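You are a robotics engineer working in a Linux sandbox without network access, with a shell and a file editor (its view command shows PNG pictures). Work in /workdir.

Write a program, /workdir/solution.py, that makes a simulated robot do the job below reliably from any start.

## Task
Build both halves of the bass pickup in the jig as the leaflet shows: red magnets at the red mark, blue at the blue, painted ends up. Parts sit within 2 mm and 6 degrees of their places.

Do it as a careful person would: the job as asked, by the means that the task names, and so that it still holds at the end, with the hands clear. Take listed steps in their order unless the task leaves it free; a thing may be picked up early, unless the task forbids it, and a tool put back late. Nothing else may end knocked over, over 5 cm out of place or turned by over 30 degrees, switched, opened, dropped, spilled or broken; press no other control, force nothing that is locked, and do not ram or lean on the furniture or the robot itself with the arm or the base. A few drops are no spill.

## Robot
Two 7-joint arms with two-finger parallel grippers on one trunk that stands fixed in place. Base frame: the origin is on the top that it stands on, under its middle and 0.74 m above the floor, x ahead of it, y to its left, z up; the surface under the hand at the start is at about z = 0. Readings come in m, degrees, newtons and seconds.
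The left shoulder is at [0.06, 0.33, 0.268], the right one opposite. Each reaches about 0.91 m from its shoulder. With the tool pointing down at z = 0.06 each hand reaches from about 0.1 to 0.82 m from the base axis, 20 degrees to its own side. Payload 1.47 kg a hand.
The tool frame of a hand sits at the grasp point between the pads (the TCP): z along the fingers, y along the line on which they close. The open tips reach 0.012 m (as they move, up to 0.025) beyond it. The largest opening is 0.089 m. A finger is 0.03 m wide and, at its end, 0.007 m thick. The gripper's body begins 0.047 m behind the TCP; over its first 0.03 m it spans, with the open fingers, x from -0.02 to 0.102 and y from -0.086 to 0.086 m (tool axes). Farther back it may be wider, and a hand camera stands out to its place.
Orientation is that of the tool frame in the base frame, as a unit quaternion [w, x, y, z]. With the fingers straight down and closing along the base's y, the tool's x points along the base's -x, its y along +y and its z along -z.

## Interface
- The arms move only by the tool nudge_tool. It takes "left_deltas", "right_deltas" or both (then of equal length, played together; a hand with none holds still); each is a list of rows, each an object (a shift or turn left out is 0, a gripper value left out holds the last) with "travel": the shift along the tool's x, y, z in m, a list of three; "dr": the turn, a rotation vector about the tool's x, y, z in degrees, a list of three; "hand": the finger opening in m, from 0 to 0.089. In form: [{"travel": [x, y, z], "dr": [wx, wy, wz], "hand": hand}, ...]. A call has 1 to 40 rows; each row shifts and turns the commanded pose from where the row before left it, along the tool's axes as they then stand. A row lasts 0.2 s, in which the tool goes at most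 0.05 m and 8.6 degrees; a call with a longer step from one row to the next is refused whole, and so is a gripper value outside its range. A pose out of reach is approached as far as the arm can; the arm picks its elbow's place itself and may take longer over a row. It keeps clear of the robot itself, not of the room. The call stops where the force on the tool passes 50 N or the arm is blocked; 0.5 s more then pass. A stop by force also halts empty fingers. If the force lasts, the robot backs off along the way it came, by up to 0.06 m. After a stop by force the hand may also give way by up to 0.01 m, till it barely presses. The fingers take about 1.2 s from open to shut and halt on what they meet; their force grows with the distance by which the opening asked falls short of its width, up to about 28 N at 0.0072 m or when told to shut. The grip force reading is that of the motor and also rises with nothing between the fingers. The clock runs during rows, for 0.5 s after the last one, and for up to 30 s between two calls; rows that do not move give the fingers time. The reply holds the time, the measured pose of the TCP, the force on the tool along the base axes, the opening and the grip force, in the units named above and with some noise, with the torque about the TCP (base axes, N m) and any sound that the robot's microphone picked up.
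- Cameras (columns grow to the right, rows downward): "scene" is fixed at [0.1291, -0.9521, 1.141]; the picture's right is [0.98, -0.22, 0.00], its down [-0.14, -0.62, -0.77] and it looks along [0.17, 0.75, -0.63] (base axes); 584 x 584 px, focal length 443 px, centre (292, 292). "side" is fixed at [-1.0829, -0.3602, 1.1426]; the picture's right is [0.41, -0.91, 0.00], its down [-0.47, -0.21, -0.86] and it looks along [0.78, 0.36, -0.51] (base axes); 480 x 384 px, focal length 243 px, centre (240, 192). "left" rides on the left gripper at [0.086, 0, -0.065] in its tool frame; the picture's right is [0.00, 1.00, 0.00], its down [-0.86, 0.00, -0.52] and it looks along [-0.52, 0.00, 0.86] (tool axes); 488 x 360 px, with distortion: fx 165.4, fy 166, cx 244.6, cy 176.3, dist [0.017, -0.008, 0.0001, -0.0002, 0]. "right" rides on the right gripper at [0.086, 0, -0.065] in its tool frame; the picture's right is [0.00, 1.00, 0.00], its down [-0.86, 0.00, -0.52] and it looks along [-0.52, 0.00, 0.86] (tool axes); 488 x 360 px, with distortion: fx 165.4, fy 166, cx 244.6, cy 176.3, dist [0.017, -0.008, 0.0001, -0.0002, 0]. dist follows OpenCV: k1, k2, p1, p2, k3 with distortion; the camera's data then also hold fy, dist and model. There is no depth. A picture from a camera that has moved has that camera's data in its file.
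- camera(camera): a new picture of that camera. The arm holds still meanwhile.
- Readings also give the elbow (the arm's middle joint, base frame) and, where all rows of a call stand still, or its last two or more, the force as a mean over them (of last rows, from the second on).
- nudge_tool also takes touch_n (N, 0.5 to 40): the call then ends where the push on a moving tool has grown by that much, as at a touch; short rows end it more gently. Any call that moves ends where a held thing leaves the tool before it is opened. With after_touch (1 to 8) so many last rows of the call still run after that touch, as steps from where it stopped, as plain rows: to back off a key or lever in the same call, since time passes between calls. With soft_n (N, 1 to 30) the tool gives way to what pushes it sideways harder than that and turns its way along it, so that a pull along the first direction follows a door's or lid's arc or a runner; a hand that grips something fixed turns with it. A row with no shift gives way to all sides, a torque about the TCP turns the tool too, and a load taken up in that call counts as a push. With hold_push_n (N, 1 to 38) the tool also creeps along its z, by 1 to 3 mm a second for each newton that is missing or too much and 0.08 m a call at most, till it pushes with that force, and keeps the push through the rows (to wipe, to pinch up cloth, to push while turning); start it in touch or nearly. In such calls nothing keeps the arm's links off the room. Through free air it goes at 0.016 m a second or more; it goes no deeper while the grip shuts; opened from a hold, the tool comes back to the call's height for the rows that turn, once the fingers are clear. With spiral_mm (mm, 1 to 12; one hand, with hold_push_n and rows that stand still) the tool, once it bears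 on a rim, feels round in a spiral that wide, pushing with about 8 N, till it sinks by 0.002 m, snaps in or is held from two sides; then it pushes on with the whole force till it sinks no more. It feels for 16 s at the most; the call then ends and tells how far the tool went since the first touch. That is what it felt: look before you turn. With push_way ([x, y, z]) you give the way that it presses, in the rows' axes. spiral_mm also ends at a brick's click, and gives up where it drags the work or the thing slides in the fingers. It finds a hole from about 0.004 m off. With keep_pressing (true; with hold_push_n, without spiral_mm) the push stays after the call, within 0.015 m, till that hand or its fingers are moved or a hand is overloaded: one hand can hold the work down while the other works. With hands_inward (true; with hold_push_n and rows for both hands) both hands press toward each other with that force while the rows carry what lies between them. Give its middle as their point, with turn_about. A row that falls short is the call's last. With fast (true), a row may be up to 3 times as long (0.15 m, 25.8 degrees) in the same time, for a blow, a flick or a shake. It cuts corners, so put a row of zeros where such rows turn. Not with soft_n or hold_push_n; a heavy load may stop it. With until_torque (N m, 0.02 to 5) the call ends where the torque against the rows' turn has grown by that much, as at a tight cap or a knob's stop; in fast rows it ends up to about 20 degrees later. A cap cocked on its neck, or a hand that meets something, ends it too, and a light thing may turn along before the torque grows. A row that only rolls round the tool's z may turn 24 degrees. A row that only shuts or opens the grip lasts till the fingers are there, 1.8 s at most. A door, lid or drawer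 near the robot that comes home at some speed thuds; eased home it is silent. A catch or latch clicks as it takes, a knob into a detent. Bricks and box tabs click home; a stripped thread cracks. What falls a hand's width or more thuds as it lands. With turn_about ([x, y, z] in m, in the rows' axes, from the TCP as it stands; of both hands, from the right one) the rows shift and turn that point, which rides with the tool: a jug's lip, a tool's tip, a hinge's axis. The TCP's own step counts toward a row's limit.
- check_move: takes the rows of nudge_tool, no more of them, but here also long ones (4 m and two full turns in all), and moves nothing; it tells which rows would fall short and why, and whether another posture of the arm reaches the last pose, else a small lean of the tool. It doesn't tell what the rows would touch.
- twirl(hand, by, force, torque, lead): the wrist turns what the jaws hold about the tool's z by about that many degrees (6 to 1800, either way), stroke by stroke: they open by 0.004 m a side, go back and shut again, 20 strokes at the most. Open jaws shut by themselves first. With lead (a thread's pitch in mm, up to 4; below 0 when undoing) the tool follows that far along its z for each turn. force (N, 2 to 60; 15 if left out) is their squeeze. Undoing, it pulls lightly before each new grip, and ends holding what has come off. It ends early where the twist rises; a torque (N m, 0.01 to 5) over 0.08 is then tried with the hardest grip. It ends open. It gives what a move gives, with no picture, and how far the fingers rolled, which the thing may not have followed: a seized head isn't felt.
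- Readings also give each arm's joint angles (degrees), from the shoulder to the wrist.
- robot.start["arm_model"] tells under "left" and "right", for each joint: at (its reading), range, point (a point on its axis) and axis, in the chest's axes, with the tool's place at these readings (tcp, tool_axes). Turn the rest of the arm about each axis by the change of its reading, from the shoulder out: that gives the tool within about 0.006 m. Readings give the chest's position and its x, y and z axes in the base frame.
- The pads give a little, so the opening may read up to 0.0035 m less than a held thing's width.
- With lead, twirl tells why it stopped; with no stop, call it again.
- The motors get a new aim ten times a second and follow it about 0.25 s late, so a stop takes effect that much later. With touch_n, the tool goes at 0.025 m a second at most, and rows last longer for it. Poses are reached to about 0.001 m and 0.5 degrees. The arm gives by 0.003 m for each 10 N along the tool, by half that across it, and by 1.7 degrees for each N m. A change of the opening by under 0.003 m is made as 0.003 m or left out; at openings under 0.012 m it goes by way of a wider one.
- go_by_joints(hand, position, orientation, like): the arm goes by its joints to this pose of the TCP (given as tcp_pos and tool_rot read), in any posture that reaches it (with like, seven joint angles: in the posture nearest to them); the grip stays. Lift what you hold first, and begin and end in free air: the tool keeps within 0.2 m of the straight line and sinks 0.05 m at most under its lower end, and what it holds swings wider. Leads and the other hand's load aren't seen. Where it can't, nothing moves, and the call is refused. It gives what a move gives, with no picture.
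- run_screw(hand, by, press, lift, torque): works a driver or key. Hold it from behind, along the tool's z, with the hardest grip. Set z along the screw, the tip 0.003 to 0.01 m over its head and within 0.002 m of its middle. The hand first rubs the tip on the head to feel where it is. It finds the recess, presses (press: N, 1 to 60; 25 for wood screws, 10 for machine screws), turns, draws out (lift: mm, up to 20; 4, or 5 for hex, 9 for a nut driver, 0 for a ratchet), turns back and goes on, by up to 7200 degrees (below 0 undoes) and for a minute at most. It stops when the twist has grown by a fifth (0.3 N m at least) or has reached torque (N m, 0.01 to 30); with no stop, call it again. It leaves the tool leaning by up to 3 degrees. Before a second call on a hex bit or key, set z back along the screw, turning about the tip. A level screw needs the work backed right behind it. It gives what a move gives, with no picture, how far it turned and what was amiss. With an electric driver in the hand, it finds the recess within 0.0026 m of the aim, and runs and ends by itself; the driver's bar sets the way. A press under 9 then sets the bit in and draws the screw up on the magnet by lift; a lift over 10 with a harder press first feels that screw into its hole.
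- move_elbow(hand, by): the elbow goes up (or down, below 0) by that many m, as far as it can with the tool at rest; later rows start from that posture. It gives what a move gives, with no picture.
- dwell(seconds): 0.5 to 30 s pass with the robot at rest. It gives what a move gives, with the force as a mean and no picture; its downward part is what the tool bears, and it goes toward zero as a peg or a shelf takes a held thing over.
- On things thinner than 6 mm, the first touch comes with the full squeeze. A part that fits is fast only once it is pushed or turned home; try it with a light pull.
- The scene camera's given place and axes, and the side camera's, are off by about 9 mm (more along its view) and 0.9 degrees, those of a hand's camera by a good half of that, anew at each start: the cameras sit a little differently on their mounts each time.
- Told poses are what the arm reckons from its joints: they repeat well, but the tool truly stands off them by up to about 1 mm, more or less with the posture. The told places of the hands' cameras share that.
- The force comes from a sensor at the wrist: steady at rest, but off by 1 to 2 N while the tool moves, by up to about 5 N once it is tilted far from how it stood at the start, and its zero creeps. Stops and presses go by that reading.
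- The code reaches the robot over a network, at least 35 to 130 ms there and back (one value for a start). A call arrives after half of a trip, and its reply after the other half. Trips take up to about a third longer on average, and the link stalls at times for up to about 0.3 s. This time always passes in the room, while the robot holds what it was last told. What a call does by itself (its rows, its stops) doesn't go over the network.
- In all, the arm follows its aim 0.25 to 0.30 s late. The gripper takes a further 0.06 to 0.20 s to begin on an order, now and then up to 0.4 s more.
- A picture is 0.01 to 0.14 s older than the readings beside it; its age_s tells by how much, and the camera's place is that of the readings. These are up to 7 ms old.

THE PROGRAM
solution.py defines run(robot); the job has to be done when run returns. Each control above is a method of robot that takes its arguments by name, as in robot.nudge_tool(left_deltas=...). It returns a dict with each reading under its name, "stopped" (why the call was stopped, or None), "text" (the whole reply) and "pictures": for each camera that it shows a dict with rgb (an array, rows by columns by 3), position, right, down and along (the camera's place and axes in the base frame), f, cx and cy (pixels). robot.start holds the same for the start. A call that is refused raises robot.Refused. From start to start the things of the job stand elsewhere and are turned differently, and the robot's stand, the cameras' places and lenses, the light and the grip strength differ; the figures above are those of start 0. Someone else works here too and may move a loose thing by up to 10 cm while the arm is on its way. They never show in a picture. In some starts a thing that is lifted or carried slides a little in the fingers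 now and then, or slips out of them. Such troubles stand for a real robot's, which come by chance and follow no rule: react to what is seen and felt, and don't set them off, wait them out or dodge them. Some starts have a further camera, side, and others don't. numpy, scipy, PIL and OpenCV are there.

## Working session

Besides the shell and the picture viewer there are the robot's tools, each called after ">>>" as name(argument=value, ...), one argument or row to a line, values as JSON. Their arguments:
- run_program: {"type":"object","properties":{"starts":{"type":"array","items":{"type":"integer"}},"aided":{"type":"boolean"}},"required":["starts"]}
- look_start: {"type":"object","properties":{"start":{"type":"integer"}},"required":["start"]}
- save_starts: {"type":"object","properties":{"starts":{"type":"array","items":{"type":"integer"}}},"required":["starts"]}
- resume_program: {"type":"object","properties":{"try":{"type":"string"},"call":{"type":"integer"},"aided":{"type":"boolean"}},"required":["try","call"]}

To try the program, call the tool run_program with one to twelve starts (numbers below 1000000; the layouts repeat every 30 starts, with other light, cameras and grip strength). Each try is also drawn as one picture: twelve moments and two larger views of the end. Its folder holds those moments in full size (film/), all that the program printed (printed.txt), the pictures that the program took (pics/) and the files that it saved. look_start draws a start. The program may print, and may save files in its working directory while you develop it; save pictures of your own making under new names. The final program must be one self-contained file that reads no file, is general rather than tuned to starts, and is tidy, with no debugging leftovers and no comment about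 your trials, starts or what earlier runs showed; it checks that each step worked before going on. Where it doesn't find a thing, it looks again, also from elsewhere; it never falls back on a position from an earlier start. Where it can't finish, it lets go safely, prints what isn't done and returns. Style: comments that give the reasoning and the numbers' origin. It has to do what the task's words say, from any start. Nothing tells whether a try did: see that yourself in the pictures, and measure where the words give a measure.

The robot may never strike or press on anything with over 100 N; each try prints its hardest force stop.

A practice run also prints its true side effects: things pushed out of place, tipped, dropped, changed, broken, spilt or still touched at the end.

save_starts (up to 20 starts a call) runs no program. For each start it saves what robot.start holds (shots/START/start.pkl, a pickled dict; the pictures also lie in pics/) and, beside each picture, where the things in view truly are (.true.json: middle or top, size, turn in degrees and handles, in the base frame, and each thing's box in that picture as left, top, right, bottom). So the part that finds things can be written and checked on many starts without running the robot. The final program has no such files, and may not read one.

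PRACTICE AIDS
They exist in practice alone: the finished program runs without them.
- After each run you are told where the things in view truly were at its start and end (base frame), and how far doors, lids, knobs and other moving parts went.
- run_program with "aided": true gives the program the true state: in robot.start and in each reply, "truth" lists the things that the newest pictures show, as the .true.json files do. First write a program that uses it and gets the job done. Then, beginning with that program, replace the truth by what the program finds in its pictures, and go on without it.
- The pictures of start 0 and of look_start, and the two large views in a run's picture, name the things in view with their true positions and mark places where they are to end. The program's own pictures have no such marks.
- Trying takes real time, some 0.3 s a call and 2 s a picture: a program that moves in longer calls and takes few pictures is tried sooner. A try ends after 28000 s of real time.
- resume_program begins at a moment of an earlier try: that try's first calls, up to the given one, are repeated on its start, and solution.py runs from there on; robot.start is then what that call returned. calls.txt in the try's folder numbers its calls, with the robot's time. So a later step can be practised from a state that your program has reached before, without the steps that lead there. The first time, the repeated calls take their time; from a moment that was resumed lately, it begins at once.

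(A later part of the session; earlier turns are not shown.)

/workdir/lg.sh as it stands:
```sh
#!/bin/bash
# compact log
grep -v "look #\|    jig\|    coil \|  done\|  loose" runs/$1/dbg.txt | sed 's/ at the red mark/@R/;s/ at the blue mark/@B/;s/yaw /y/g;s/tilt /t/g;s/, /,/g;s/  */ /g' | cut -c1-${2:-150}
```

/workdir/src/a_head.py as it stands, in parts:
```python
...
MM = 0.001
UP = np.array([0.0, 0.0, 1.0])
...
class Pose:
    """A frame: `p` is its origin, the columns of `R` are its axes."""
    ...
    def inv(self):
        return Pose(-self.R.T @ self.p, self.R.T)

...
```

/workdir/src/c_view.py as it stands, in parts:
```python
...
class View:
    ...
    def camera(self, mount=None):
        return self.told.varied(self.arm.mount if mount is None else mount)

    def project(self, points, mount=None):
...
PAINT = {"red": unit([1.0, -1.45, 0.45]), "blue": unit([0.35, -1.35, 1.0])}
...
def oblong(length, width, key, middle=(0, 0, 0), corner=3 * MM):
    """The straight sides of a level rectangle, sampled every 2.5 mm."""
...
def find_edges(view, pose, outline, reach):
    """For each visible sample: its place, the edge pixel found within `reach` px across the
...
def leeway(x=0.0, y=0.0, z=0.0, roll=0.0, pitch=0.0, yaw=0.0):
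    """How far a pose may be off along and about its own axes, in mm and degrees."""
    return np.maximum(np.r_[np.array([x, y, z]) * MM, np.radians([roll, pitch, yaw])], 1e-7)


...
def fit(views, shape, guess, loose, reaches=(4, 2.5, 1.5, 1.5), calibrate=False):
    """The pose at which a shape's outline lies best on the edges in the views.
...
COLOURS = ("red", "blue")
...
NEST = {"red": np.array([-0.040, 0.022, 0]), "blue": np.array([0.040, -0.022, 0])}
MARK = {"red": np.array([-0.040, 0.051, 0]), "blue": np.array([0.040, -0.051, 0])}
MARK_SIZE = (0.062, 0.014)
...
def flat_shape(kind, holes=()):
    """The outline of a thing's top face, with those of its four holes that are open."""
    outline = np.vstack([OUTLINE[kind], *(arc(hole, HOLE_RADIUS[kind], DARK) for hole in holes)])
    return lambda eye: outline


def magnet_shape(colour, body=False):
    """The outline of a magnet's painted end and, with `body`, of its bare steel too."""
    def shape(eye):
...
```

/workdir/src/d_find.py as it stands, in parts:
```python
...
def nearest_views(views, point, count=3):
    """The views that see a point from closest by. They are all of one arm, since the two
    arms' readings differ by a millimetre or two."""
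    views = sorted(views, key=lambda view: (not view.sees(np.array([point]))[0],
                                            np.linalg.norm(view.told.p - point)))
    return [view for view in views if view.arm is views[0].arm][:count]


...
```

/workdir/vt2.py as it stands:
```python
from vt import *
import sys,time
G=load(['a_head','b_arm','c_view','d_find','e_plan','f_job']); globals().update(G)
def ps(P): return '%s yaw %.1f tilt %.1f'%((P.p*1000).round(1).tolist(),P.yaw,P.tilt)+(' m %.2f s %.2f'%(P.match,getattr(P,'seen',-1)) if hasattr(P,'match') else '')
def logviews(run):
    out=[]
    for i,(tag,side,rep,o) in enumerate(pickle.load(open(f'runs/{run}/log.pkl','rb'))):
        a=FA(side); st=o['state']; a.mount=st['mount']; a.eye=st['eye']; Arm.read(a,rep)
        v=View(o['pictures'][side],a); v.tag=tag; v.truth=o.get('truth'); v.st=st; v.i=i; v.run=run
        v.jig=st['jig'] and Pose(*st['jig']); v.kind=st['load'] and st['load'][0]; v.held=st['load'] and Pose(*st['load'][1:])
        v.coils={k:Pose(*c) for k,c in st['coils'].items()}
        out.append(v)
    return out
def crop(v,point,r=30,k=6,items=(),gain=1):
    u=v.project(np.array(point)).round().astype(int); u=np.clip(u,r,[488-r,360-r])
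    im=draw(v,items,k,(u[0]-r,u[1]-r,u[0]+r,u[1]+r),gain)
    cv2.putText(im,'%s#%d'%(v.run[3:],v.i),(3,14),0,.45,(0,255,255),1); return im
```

```bash
cd /workdir; ./lg.sh 022_start1 130 | grep -v "settle\|grip p\|held \[\|ELBOW" | sed -n '106,200p' | grep -v "feel False\|TRY .* 0 True"; echo ======; ./lg.sh 022_start21 130 | grep -v "settle\|grip p\|held \[\|ELBOW\|feel False\|TRY .* 0 True"
```

```text
 seated a red magnet@R True off [0.8,-0.1,0.0] y-0.0 t0.0 m 1.00 s 1.00 TRUE d [-0.3,0.6,0.2] y-51.0 t0
PLAN a red magnet@R ASIDE left red cost 3.0 drawback 0.0 [179.6,-270.5,4.0] y8.1 t90.0 real 1272
 part [180.3,-271.1,4.0] y8.1 t90.0 m 0.77 s 1.00 TRUE d [0.2,0.4,-0.0] y-82.0 t90
 feel True short [-0.4,0.1,-1.6] p [189.8,-269.8,25.2] f [0.0,0.0,0.6] w 17.7
 feel True short [-0.8,0.5,-3.7] p [277.3,-91.1,42.9] f [-0.5,0.2,0.7] w 7.7
PLAN a red magnet@R left red cost 0.8 drawback 0.0 [268.5,-89.7,22.0] y-69.5 t90.0 real 1324
 part [268.0,-90.1,22.0] y-5.5 t90.0 m 0.98 s 1.00 TRUE d [0.9,-0.0,-0.0] y-96.0 t90
 feel True short [0.3,-0.2,-1.6] p [294.5,-92.8,43.2] f [-0.3,-0.6,0.3] w 17.7
 load [11.1,-0.3,16.6] y-180.0 t0.0 m 0.80 blind TRUE d [0.2,0.5,-0.1] y129.0 t0
 seated a red magnet@R True off [-0.7,-0.0,-0.0] y-0.0 t0.0 m 1.00 s 1.00 TRUE d [0.2,0.7,0.3] y129.0 t0
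PLAN a blue magnet@B right blue cost 1.0 drawback 0.0 [286.5,-252.0,32.0] y150.0 t0.0 real 1467
 part [286.4,-251.7,32.0] y150.0 t0.0 m 1.00 s 1.00 TRUE d [0.4,0.3,0.0] y-90.0 t0
 load [11.2,-0.0,15.4] y-180.0 t0.0 m 0.73 blind TRUE d [0.1,0.0,0.3] y-98.0 t1
 seated a blue magnet@B True off [-0.3,-0.0,-0.0] y-0.0 t0.0 m 1.00 s 1.00 TRUE d [-0.2,0.5,0.2] y-99.0 t0
PLAN a blue magnet@B left blue cost 1.9 drawback 0.0 [234.1,-315.5,32.0] y180.0 t0.0 real 1524
 part [233.6,-316.4,32.0] y180.0 t0.0 m 1.00 s 1.00 TRUE d [-0.4,-0.4,0.0] y-90.0 t0
 load [10.7,-0.1,15.7] y-180.0 t0.0 m 0.56 blind TRUE d [-0.2,1.3,-0.3] y-127.0 t1
 seated a blue magnet@B True off [-0.1,-0.2,-0.0] y0.0 t0.0 m 1.00 s 1.00 TRUE d [-0.3,0.3,-0.1] y-127.0 t0
PLAN a blue magnet@B left blue cost 3.7 drawback 0.0 [233.7,-347.4,32.0] y165.0 t0.0 real 1591
 part [233.6,-348.6,32.0] y165.0 t0.0 m 1.00 s 1.00 TRUE d [-0.4,-0.6,0.0] y-90.0 t0
 load [10.3,0.0,15.8] y180.0 t0.0 m 0.73 blind TRUE d [0.2,0.7,-0.4] y-111.0 t1
 seated a blue magnet@B True off [0.2,-0.2,-0.0] y0.0 t0.0 m 0.96 s 1.00 TRUE d [-0.3,-0.1,-0.1] y-111.0 t0
PLAN a blue magnet@B left blue cost 6.1 drawback 3.0 [314.4,-256.6,20.0] y-0.0 t0.0 real 1643
 part [314.5,-255.6,20.0] y-0.0 t0.0 m 1.00 s 1.00 TRUE d [0.5,0.4,-0.0] y72.0 t0
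 load [10.1,0.1,15.8] y-180.0 t12.0 m 0.83 blind TRUE d [0.2,0.6,-0.2] y36.0 t1
 seated a blue magnet@B True off [0.1,0.1,-0.0] y0.0 t0.0 m 0.88 s 1.00 TRUE d [0.0,0.0,-0.2] y43.0 t0
PLAN a cover@R left cover cost 1.7 drawback 0.0 [337.3,90.3,22.0] y-95.8 t0.0 real 1700
 part [337.2,90.5,22.3] y-95.8 t0.0 m 1.00 s 1.00 TRUE d [0.2,0.5,0.3] y-96.0 t0
 load [-0.7,0.3,15.6] y179.6 t0.2 m 0.92 blind TRUE d [0.4,0.8,0.6] y-35.0 t1
 feel True short [-0.5,-0.1,-2.6] p [201.5,-50.7,53.9] f [-0.1,-0.5,1.3] w 31.3
 seated a cover@R True off [0.2,0.0,0.1] y-0.2 t0.4 m 1.00 s 1.00 TRUE d [-0.1,0.2,0.3] y-36.0 t0
PLAN a cover@B right cover cost 2.9 drawback 0.0 [248.4,295.3,14.1] y132.3 t0.0 real 1821
 part [249.3,295.5,14.8] y131.4 t0.0 m 0.93 s 1.00 TRUE d [1.3,-0.5,0.8] y132.0 t0
 load [-0.8,-0.5,16.3] y-179.5 t0.1 m 0.48 blind TRUE d [0.6,-0.4,0.7] y144.0 t0
 feel True short [0.5,-0.5,-2.7] p [242.3,-134.4,54.6] f [0.3,-0.4,0.7] w 30.7
 seated a cover@B True off [0.7,0.6,0.7] y0.1 t0.6 m 1.00 s 1.00 TRUE d [1.1,0.2,1.0] y144.0 t0
 seated a cover@R True off [0.3,0.2,0.4] y-0.4 t0.6 m 1.00 s 1.00 TRUE d [0.1,-0.0,0.6] y-36.0 t0
 seated a cover@B True off [0.5,0.9,0.5] y0.0 t1.0 m 1.00 s 1.00 TRUE d [0.4,0.1,0.6] y144.0 t0
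END real 1948
======
 cal right [-2.1,2.9,-3.0] [-0.02 -0.08 -0.04] [261.7,-194.3,18.0] y-6.0 t0.0 m 1.00 s 0.98
 cal left [-0.5,1.8,1.2] [-0.14 0.08 0.03] [261.5,-193.9,18.0] y-6.3 t0.0 m 1.00 s 1.00
PLAN a plate@R left plate cost 0.4 drawback 0.0 [209.2,-59.7,18.6] y-91.8 t0.0 real 137
 part [208.8,-60.1,17.6] y-92.3 t0.0 m 1.00 s 1.00 TRUE d [-0.2,-0.1,-0.4] y-92.0 t0
 load [-0.8,0.2,21.6] y-179.7 t0.1 m 0.93 blind TRUE d [-0.9,-0.3,-0.5] y-6.0 t0
 seated a plate@R True off [-0.1,-0.0,0.9] y0.1 t1.1 m 0.98 s 1.00 TRUE d [-0.1,0.1,0.8] y-6.0 t0
PLAN a plate@B left plate cost 0.8 drawback 0.0 [207.9,31.0,18.0] y-87.0 t0.0 real 245
 part [208.9,30.0,17.8] y-87.6 t0.0 m 1.00 s 1.00 TRUE d [-0.1,-0.0,-0.2] y-87.0 t0
 load [-1.2,0.0,22.0] y-179.3 t0.1 m 0.93 blind TRUE d [-0.4,-0.0,-0.2] y-6.0 t0
 seated a plate@B True off [-0.6,0.1,0.8] y-0.0 t0.8 m 1.00 s 1.00 TRUE d [-0.4,0.3,0.5] y-6.0 t0
PLAN a coil@R left coil cost 0.5 drawback 0.0 [249.8,134.4,16.0] y24.7 t0.0 real 333
 part [250.6,134.0,15.3] y24.8 t0.0 m 1.00 s 1.00 TRUE d [0.6,-0.0,-0.7] y25.0 t0
 load [0.2,0.1,15.7] y-179.4 t0.1 m 0.88 blind TRUE d [-0.0,-0.1,-0.9] y-6.0 t0
 seated a coil@R True off [0.1,0.0,-0.2] y0.0 t0.5 m 0.95 s 1.00 TRUE d [-0.4,-0.2,-0.3] y-6.0 t0
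PLAN a coil@B left coil cost 0.7 drawback 0.0 [273.1,-59.5,24.3] y-84.8 t0.0 real 410
 part [272.6,-60.2,23.5] y-85.6 t0.0 m 0.99 s 1.00 TRUE d [-0.4,-0.2,-0.5] y-85.0 t0
 load [-0.3,0.2,15.3] y-179.4 t0.1 m 0.85 blind TRUE d [0.3,-0.3,-0.1] y-6.0 t0
 seated a coil@B True off [0.2,0.0,-0.4] y-0.0 t0.8 m 0.99 s 1.00 TRUE d [-0.0,-0.1,-0.4] y-6.0 t0
PLAN a red magnet@R right red cost 3.7 drawback 0.0 [315.6,-507.4,20.0] y-0.0 t0.0 real 518
 !! sight_part a red part is not where it was
 !! take a red part is not where it was
 seated a coil@R True off [-0.0,-0.0,0.0] y-0.0 t1.7 m 1.00 s 1.00 TRUE d [-0.3,-0.4,-0.1] y-6.0 t0
 seated a coil@B True off [-0.0,-0.0,0.0] y0.1 t1.1 m 1.00 s 1.00 TRUE d [-0.3,0.0,-0.0] y-6.0 t0
PLAN a red magnet@R right red cost 4.7 drawback 3.0 [233.3,-401.5,32.0] y-180.0 t0.0 real 650
 part [233.7,-401.6,32.0] y-180.0 t0.0 m 0.92 s 1.00 TRUE d [-0.3,0.4,-0.0] y-90.0 t0
 load [10.6,0.1,15.8] y180.0 t12.0 m 0.52 blind TRUE d [0.7,-0.2,0.4] y-96.0 t1
 seated a red magnet@R True off [-0.2,0.4,-0.0] y-0.0 t0.0 m 1.00 s 1.00 TRUE d [-0.4,-0.6,0.0] y-94.0 t0
PLAN a red magnet@R left red cost 9.7 drawback 0.0 [201.3,-375.5,20.0] y165.0 t0.0 real 736
 !! take the left arm cannot reach [ 0.191 -0.373 0.072]
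 seated a red magnet@R True off [0.2,0.2,-0.0] y-0.0 t0.0 m 0.96 s 1.00 TRUE d [-0.1,-0.4,0.3] y-94.0 t0
 seated a coil@B True off [0.1,-0.1,-0.2] y-0.2 t1.7 m 0.95 s 1.00 TRUE d [-0.4,-0.3,-0.5] y-6.0 t0
PLAN a red magnet@R right red cost 5.5 drawback 3.0 [315.4,-506.7,20.0] y-180.0 t0.0 real 839
 part [314.7,-506.5,20.0] y-180.0 t0.0 m 1.00 s 1.00 TRUE d [-1.3,0.5,-0.0] y101.0 t0
 load [-10.7,-0.2,15.7] y-180.0 t0.0 m 0.38 blind TRUE d [-1.0,-0.0,-0.2] y95.0 t1
 seated a red magnet@R True off [-0.3,0.4,-0.0] y-0.0 t0.0 m 0.92 s 1.00 TRUE d [-0.9,0.2,0.5] y109.0 t0
PLAN a red magnet@R right red cost 10.2 drawback 3.0 [201.4,-375.0,20.0] y165.0 t0.0 real 912
 part [201.4,-375.8,20.0] y165.0 t0.0 m 0.69 s 1.00 TRUE d [-0.6,0.2,-0.0] y103.0 t0
 load [10.8,-0.0,16.0] y-180.0 t12.0 m 0.62 blind TRUE d [0.8,-0.0,-0.3] y112.0 t0
 seated a red magnet@R True off [-0.1,0.0,-0.0] y-0.0 t0.0 m 1.00 s 1.00 TRUE d [-0.1,-0.4,0.1] y89.0 t0
PLAN a red magnet@R ASIDE right red cost 1.2 drawback 0.0 [341.7,-476.3,4.0] y5.0 t90.0 real 977
 part [341.3,-477.3,4.0] y12.5 t90.0 m 0.85 s 1.00 TRUE d [-0.7,-0.1,0.0] y-91.0 t90
 feel True short [-0.6,0.3,-1.5] p [330.7,-477.4,25.1] f [0.1,-0.5,0.5] w 17.5
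 feel True short [-0.4,0.2,-3.5] p [308.4,-164.8,42.6] f [-0.2,-0.3,0.1] w 7.5
PLAN a red magnet@R right red cost 0.1 drawback 0.0 [319.4,-165.8,22.0] y110.5 t90.0 real 1028
 part [318.4,-165.2,22.0] y174.2 t90.0 m 0.92 s 1.00 TRUE d [-0.6,-0.1,-0.0] y-96.0 t90
 feel True short [0.3,-0.6,-1.2] p [291.9,-161.7,42.8] f [-0.2,-0.4,0.2] w 17.5
 load [10.5,0.3,16.5] y180.0 t0.0 m 0.90 blind TRUE d [-0.3,-0.4,-1.2] y158.0 t0
 seated a red magnet@R True off [-0.1,0.3,-0.0] y-0.0 t0.0 m 0.92 s 1.00 TRUE d [0.1,0.7,-0.1] y163.0 t0
PLAN a blue magnet@B right blue cost 1.2 drawback 0.0 [285.4,-433.1,32.0] y-150.0 t0.0 real 1159
 part [285.7,-433.3,32.0] y-150.0 t0.0 m 1.00 s 1.00 TRUE d [-0.3,0.7,0.0] y-90.0 t0
 load [10.4,-0.0,16.3] y-180.0 t0.0 m 0.65 blind TRUE d [-0.3,0.0,-0.1] y-126.0 t1
 seated a blue magnet@B True off [0.2,0.5,-0.0] y-0.0 t0.0 m 1.00 s 1.00 TRUE d [-0.7,-0.2,0.5] y-126.0 t0
PLAN a blue magnet@B right blue cost 0.2 drawback 0.0 [233.3,-496.9,32.0] y180.0 t0.0 real 1226
 part [233.5,-497.3,32.0] y180.0 t0.0 m 1.00 s 1.00 TRUE d [-0.5,0.7,-0.0] y-90.0 t0
 load [10.5,-0.2,15.5] y-180.0 t0.0 m 0.65 blind TRUE d [-1.3,-0.2,0.2] y-95.0 t1
 seated a blue magnet@B True off [0.0,0.4,-0.0] y-0.0 t0.0 m 1.00 s 1.00 TRUE d [-0.7,0.6,0.7] y-95.0 t0
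PLAN a blue magnet@B right blue cost 3.6 drawback 0.0 [314.8,-423.4,20.0] y-0.0 t0.0 real 1278
 part [314.6,-423.7,20.0] y-0.0 t0.0 m 0.85 s 1.00 TRUE d [-0.4,0.3,-0.0] y-6.0 t0
 load [11.1,0.0,16.1] y180.0 t0.0 m 0.67 blind TRUE d [-0.5,-0.6,-0.1] y-12.0 t0
 seated a blue magnet@B True off [0.1,0.3,-0.0] y0.0 t0.0 m 0.88 s 1.00 TRUE d [0.2,0.2,0.7] y-36.0 t0
PLAN a blue magnet@B ASIDE right blue cost 11.6 drawback 0.0 [177.4,-463.5,4.0] y0.0 t90.0 real 1336
 part [180.6,-464.3,4.0] y0.2 t90.0 m 0.79 s 1.00 TRUE d [0.6,1.4,-0.0] y87.0 t90
 feel True short [-0.3,-0.1,-1.7] p [190.9,-463.7,25.3] f [0.4,-0.3,0.9] w 17.5
 feel True short [0.1,0.6,-4.1] p [311.2,-163.2,43.4] f [0.0,-0.4,0.1] w 7.5
PLAN a blue magnet@B right blue cost 0.1 drawback 0.0 [301.0,-162.8,22.0] y-69.5 t90.0 real 1386
 part [300.6,-161.8,22.0] y173.6 t90.0 m 0.98 s 1.00 TRUE d [0.6,0.1,-0.0] y84.0 t90
 feel True short [-0.0,0.2,-1.9] p [327.5,-164.5,43.5] f [-0.4,-0.2,0.3] w 17.5
 load [10.1,0.2,17.1] y180.0 t0.0 m 0.80 blind TRUE d [1.9,-0.7,-4.4] y70.0 t0
 seated a blue magnet@B False off [0.0,0.0,0.0] y-0.0 t0.0 m 0.00 s 1.00 TRUE d [12.4,-0.9,0.1] y-36.0 t0
 !! seat a blue magnet@B does not seem to sit right
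 seated a red magnet@R True off [-0.0,-0.2,-0.0] y0.0 t0.0 m 1.00 s 1.00 TRUE d [0.2,0.0,0.5] y-95.0 t0
 seated a red magnet@R True off [0.1,-0.0,-0.0] y0.0 t0.0 m 1.00 s 1.00 TRUE d [-0.7,0.9,0.5] y109.0 t0
 seated a red magnet@R True off [0.1,-0.2,-0.0] y0.0 t0.0 m 0.85 s 1.00 TRUE d [0.2,0.4,0.5] y89.0 t0
 seated a red magnet@R True off [-0.2,0.0,-0.0] y-0.0 t0.0 m 0.88 s 1.00 TRUE d [-0.1,0.3,0.5] y163.0 t0
 seated a blue magnet@B True off [-0.0,0.4,-0.0] y0.0 t0.0 m 1.00 s 1.00 TRUE d [-0.5,-0.2,0.2] y-126.0 t0
 seated a blue magnet@B True off [0.4,0.1,-0.0] y0.0 t0.0 m 1.00 s 1.00 TRUE d [-0.2,0.2,0.2] y-95.0 t0
 seated a blue magnet@B True off [0.1,0.0,-0.0] y-0.0 t0.0 m 0.96 s 1.00 TRUE d [0.5,-0.0,0.2] y-36.0 t0
 seated a blue magnet@B False off [0.0,0.0,0.0] y-0.0 t0.0 m 0.00 s 1.00 TRUE d [12.3,-1.3,0.2] y-36.0 t0
 seated a blue magnet@B False off [0.0,0.0,0.0] y-0.0 t0.0 m 0.00 s 1.00 TRUE d [12.4,-1.3,0.2] y-36.0 t0
 seated a red magnet@R True off [0.1,-0.0,-0.0] y-0.0 t0.0 m 1.00 s 1.00 TRUE d [0.3,0.1,0.2] y-95.0 t0
 seated a red magnet@R True off [0.3,-0.0,-0.0] y0.0 t0.0 m 1.00 s 1.00 TRUE d [-0.7,0.7,0.1] y109.0 t0
 seated a red magnet@R True off [0.4,-0.0,-0.0] y0.0 t0.0 m 0.92 s 1.00 TRUE d [0.4,0.3,0.1] y89.0 t0
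 seated a red magnet@R True off [-0.1,0.2,-0.0] y0.0 t0.0 m 1.00 s 1.00 TRUE d [-0.2,0.3,0.1] y163.0 t0
 seated a blue magnet@B True off [-0.1,0.3,-0.0] y-0.0 t0.0 m 0.92 s 1.00 TRUE d [-1.1,0.1,-0.1] y-126.0 t0
 seated a blue magnet@B True off [0.2,0.2,0.0] y0.0 t0.0 m 1.00 s 1.00 TRUE d [-0.9,0.7,-0.2] y-95.0 t0
 seated a blue magnet@B True off [-0.1,0.1,-0.0] y-0.0 t0.0 m 0.92 s 1.00 TRUE d [-0.3,0.3,-0.2] y-36.0 t0
 seated a blue magnet@B False off [0.0,0.0,0.0] y0.0 t0.0 m 0.00 s 1.00 TRUE d [11.8,-1.1,-0.2] y-36.0 t0
 seated a blue magnet@B False off [0.0,0.0,0.0] y0.0 t0.0 m 0.00 s 1.00 TRUE d [12.0,-1.3,0.1] y-36.0 t0
END real 1707
```

```bash
cd /workdir; ./lg.sh 022_start12 130 | grep -v "grip p\|held \[\|ELBOW\|feel False\|TRY .* 0 True" | tail -22 | head -12; cat > t9.py <<'E'
from vt2 import *
V=logviews('022_start21'); W=logviews('022_start1')
print([(v.i,v.tag) for v in V if v.tag in('take','audit')][:8], [(v.i,v.tag) for v in V][-30:])
print([(v.i,v.tag) for v in W if v.tag in('audit',)])
ims=[]
v=[v for v in V if v.tag=='take'][4]
P=Pose([.316,-.507,.020]); ims.append(crop(v,P.p,40,4,[(P,magnet_shape('red'))]))
for v in [v for v in V if v.tag=='audit'][-2:]: ims.append(crop(v,[.338,-.223,.025],40,4))
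S=[v for v in V if v.tag=='sweep'][-8:]
for v in nearest_views(S,np.array([.338,-.223,.025]),2): ims.append(crop(v,[.338,-.223,.025],20,8))
A=[v for v in W if v.tag=='audit'][:2]
for v in A[:2]:
    P=v.jig@Pose(NEST['red']+UP*.002); ims.append(crop(v,P.p,53,3,[(P,flat_shape('plate'))]))
v=[v for v in W if v.tag=='seat'][2]
P=v.jig@Pose(NEST['blue']+UP*.018); ims.append(crop(v,P.p,53,3,[(P,flat_shape('coil'))]))
ims=[cv2.resize(i,(320,320)) for i in ims]
cv2.imwrite('v/a.png',np.vstack([np.hstack(ims[:4]),np.hstack(ims[4:8])]))
E
python3 t9.py
```

```text
 File "solution.py",line 1490,in seat
 if not any(self.try_in(slot,spin,attempt) for attempt in range(len(SEARCH))):
 ~~~^^^^^^^^^^^^^^^^^^^^^^^^^^^^^^^^^^^^^^^^^^^^^^^^^^^^^^^^^^^^^^^^^^^^
 File "solution.py",line 1490,in <genexpr>
 if not any(self.try_in(slot,spin,attempt) for attempt in range(len(SEARCH))):
 ~~~~~~~~~~~^^^^^^^^^^^^^^^^^^^^^
 File "solution.py",line 1617,in g
 try: r=f(self,*a,**k)
 ~^^^^^^^^^^^^^
 File "solution.py",line 1458,in try_in
 held = self.sight_load(view,attempt > 0)
 File "solution.py",line 1617,in g
[(14, 'take'), (17, 'take'), (20, 'take'), (23, 'take'), (26, 'take'), (35, 'audit'), (36, 'audit'), (37, 'take')] [(71, 'seat'), (72, 'take'), (73, 'put_aside'), (74, 'take'), (75, 'hand_over'), (76, 'hand_over'), (77, 'try_in'), (78, 'seat'), (79, 'sweep'), (80, 'sweep'), (81, 'sweep'), (82, 'sweep'), (83, 'sweep'), (84, 'sweep'), (85, 'sweep'), (86, 'sweep'), (87, 'audit'), (88, 'audit'), (89, 'audit'), (90, 'sweep'), (91, 'sweep'), (92, 'sweep'), (93, 'sweep'), (94, 'sweep'), (95, 'sweep'), (96, 'sweep'), (97, 'sweep'), (98, 'audit'), (99, 'audit'), (100, 'audit')]
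[(34, 'audit'), (47, 'audit'), (48, 'audit'), (104, 'audit'), (105, 'audit')]Traceback (most recent call last):
  File "/workdir/t9.py", line 17, in <module>
    cv2.imwrite('v/a.png',np.vstack([np.hstack(ims[:4]),np.hstack(ims[4:8])]))
                          ~~~~~~~~~^^^^^^^^^^^^^^^^^^^^^^^^^^^^^^^^^^^^^^^^^^
    return _nx.concatenate(arrs, 0, dtype=dtype, casting=casting)
           ~~~~~~~~~~~~~~~^^^^^^^^^^^^^^^^^^^^^^^^^^^^^^^^^^^^^^^
ValueError: all the input array dimensions except for the concatenation axis must match exactly, but along dimension 1, the array at index 0 has size 1280 and the array at index 1 has size 960
```

View /workdir/v/a.png

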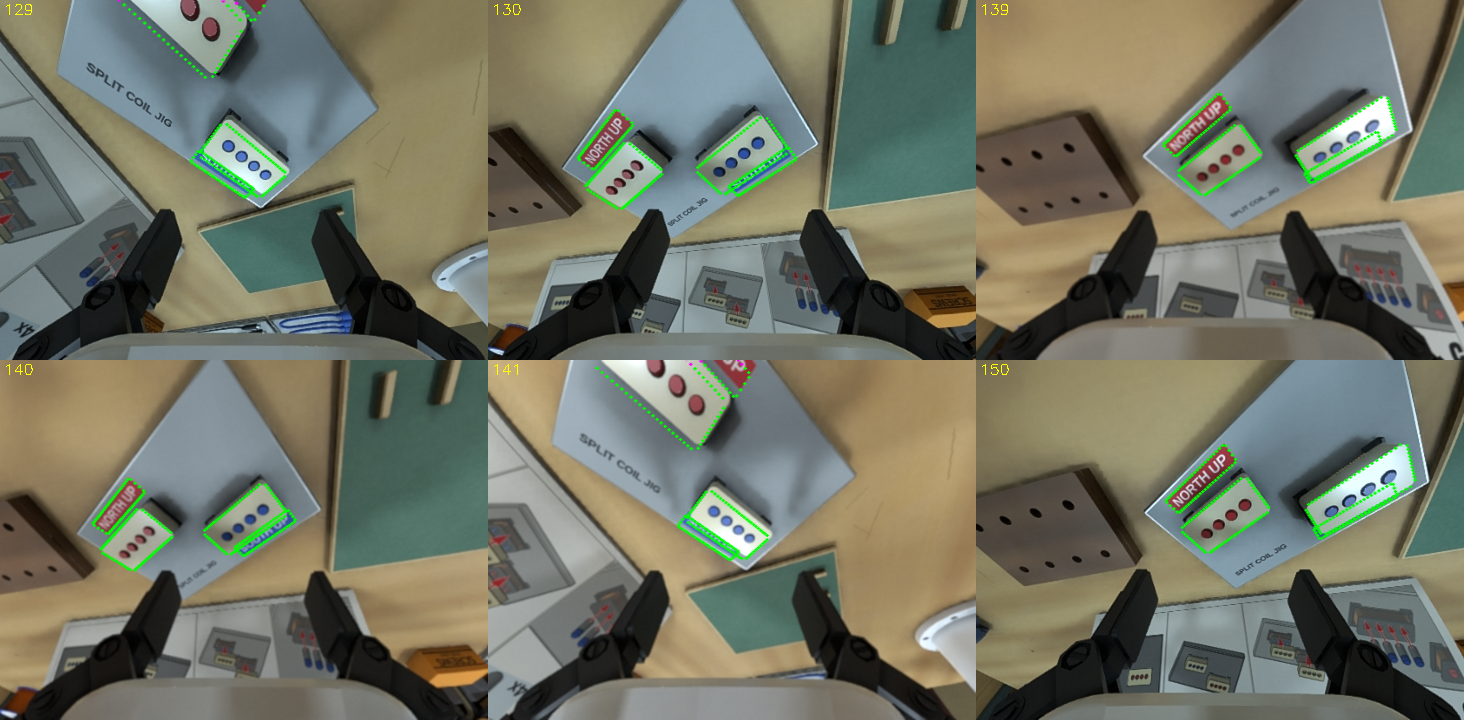

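```bash
cd /workdir; cat >> vt2.py <<'E'
def grid(ims,name,n=4,size=320):
    ims=[cv2.resize(i,(size,size)) for i in ims]
    while len(ims)%n: ims.append(np.zeros_like(ims[0]))
    cv2.imwrite(f'v/{name}.png',np.vstack([np.hstack(ims[i:i+n]) for i in range(0,len(ims),n)]))
E
sed -i '/^ims=\[cv2.resize/d; s/^cv2.imwrite.*/grid(ims,"b")/; /^print/d; s/A=\[v for v in W if v.tag==.audit.\]\[:2\]/A=[W[34],W[47]]/' t9.py; python3 t9.py;  ./lg.sh 022_start12 130 | grep -v "grip p\|held \[\|ELBOW\|feel False\|TRY .* 0 True" | grep -B8 -m1 "TRY red 0 False"
```

```text
 load [10.5,-0.1,16.0] y-180.0 t0.0 m 0.62 blind TRUE d [-0.1,-0.3,0.8] y-120.0 t0
 settle miss [-0.1,0.0,0.0] 0.08
 seated a red magnet@R True off [0.1,-0.0,-0.0] y0.0 t0.0 m 1.00 s 1.00 TRUE d [0.2,0.9,0.2] y-98.0 t0
PLAN a red magnet@R left red cost 14.0 drawback 0.0 [213.0,-229.2,20.0] y105.0 t0.0 real 623
 part [211.9,-227.4,20.0] y105.0 t0.0 m 0.50 s 1.00 TRUE d [-1.1,2.6,-0.0] y-55.0 t0
 load [10.7,-0.0,16.2] y-180.0 t0.0 m 0.58 blind TRUE d [-2.8,1.1,-0.4] y-16.0 t0
 settle miss [-0.3,0.1,0.4] -0.08
 feel True short [0.7,0.4,-5.5] p [211.8,-119.8,71.9] f [-0.4,0.2,0.4] w 7.9
 TRY red 0 False
```

View /workdir/v/b.png

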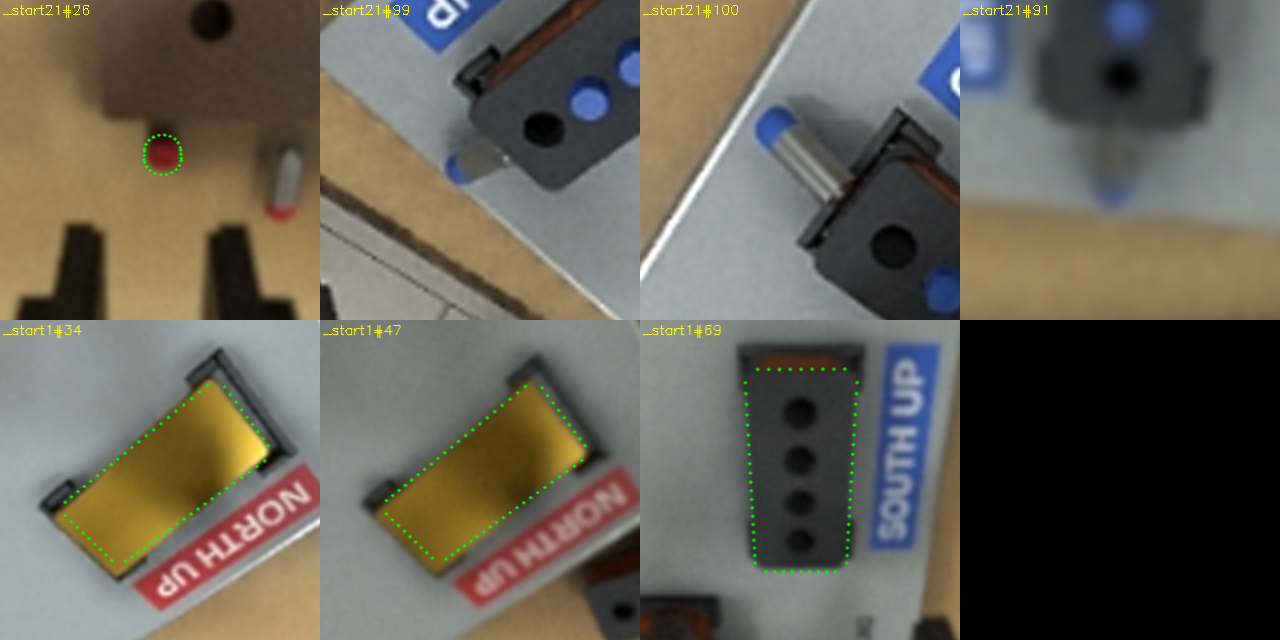

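```bash
cd /workdir; cat > t10.py <<'E'
# signed edge offsets (px) of magnets, labels, plates
from vt2 import *
NAMES={'plate':'plate','coil':'wound','cover':'cover','red':'north','blue':'south'}
RUNS=['019_start10','019_start19','019_start21','022_start1','022_start21','022_start12']
def sw(v,P,shape):
    o=shape(P.inv()(v.camera().p)); pts,pix,ac,f=find_edges(v,P,o,2.5)
    e=((pix-v.project(P(pts)))*ac).sum(1)[f]; A=np.c_[ac[f],np.ones(f.sum())]
    if len(e)<8: return np.nan
    w=np.ones(len(e))
    for _ in range(5):
        x=np.linalg.lstsq(A*w[:,None],e*w,rcond=None)[0]; w=1/np.sqrt(1+((e-A@x)/.4)**2)
    return x[2]
for r in RUNS:
    try: V=logviews(r)
    except FileNotFoundError: continue
    out={}
    for v in V:
        if v.tag=='take':
            for t in v.truth:
                for k in COLOURS:
                    if NAMES[k] in t['name'] and t['tilt']<5 and np.linalg.norm(t['centre'][:2]-v.tool.p[:2])<.013:
                        P=fit([v],magnet_shape(k),Pose(np.array(t['centre'])+UP*.01),leeway(1,1))
                        out.setdefault((v.arm.side[0],k,'stand' if t['centre'][2]>.015 else 'table'),[]).append(sw(v,P,magnet_shape(k)))
        if v.tag=='try_in' and v.kind=='plate':
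            for k in COLOURS:
                sh=oblong(*MARK_SIZE,PAINT[k],MARK[k]+.3*MM*UP,1.5*MM)
                out.setdefault((v.arm.side[0],k,'label'),[]).append(sw(v,fit([v],flat_shape('jig'),v.jig,leeway(3,3,1,.3,.3,2)),lambda e:sh))
    print(r,{' '.join(k):np.round(x,1).tolist() for k,x in sorted(out.items())})
E
python3 t10.py
```

```text
019_start10 {'r blue label': [0.1, 0.2], 'r blue stand': [-0.1, -0.0, -0.1], 'r blue table': [-0.3], 'r red label': [-0.0, nan], 'r red stand': [-0.4, -0.5, -0.4, -0.5]}
019_start19 {'l blue label': [nan, 0.1, 0.2, 0.2, 0.1], 'l blue stand': [-0.1, -0.2, -0.1], 'l blue table': [-0.3], 'l red label': [0.1, 0.1, 0.1, 0.1, 0.1], 'l red stand': [-0.3, -0.2, -0.2, -0.3]}
019_start21 {}
022_start1 {'l blue label': [0.1], 'l blue stand': [0.1, 0.0], 'l blue table': [-0.3], 'l red label': [nan], 'l red table': [-0.8], 'r blue label': [nan, nan], 'r blue stand': [0.1], 'r red label': [0.0, 0.0], 'r red stand': [-0.5]}
022_start21 {'l blue label': [nan, 0.0], 'l red label': [0.0, 0.1], 'r blue stand': [0.1, -0.0], 'r blue table': [-0.6], 'r red stand': [-0.3], 'r red table': [-1.2, -0.1, -0.8]}
022_start12 {'l blue label': [0.2], 'l red label': [0.0], 'l red stand': [-0.3], 'l red table': [-1.1], 'r blue label': [0.1], 'r red label': [0.0], 'r red stand': [-0.2]}
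```

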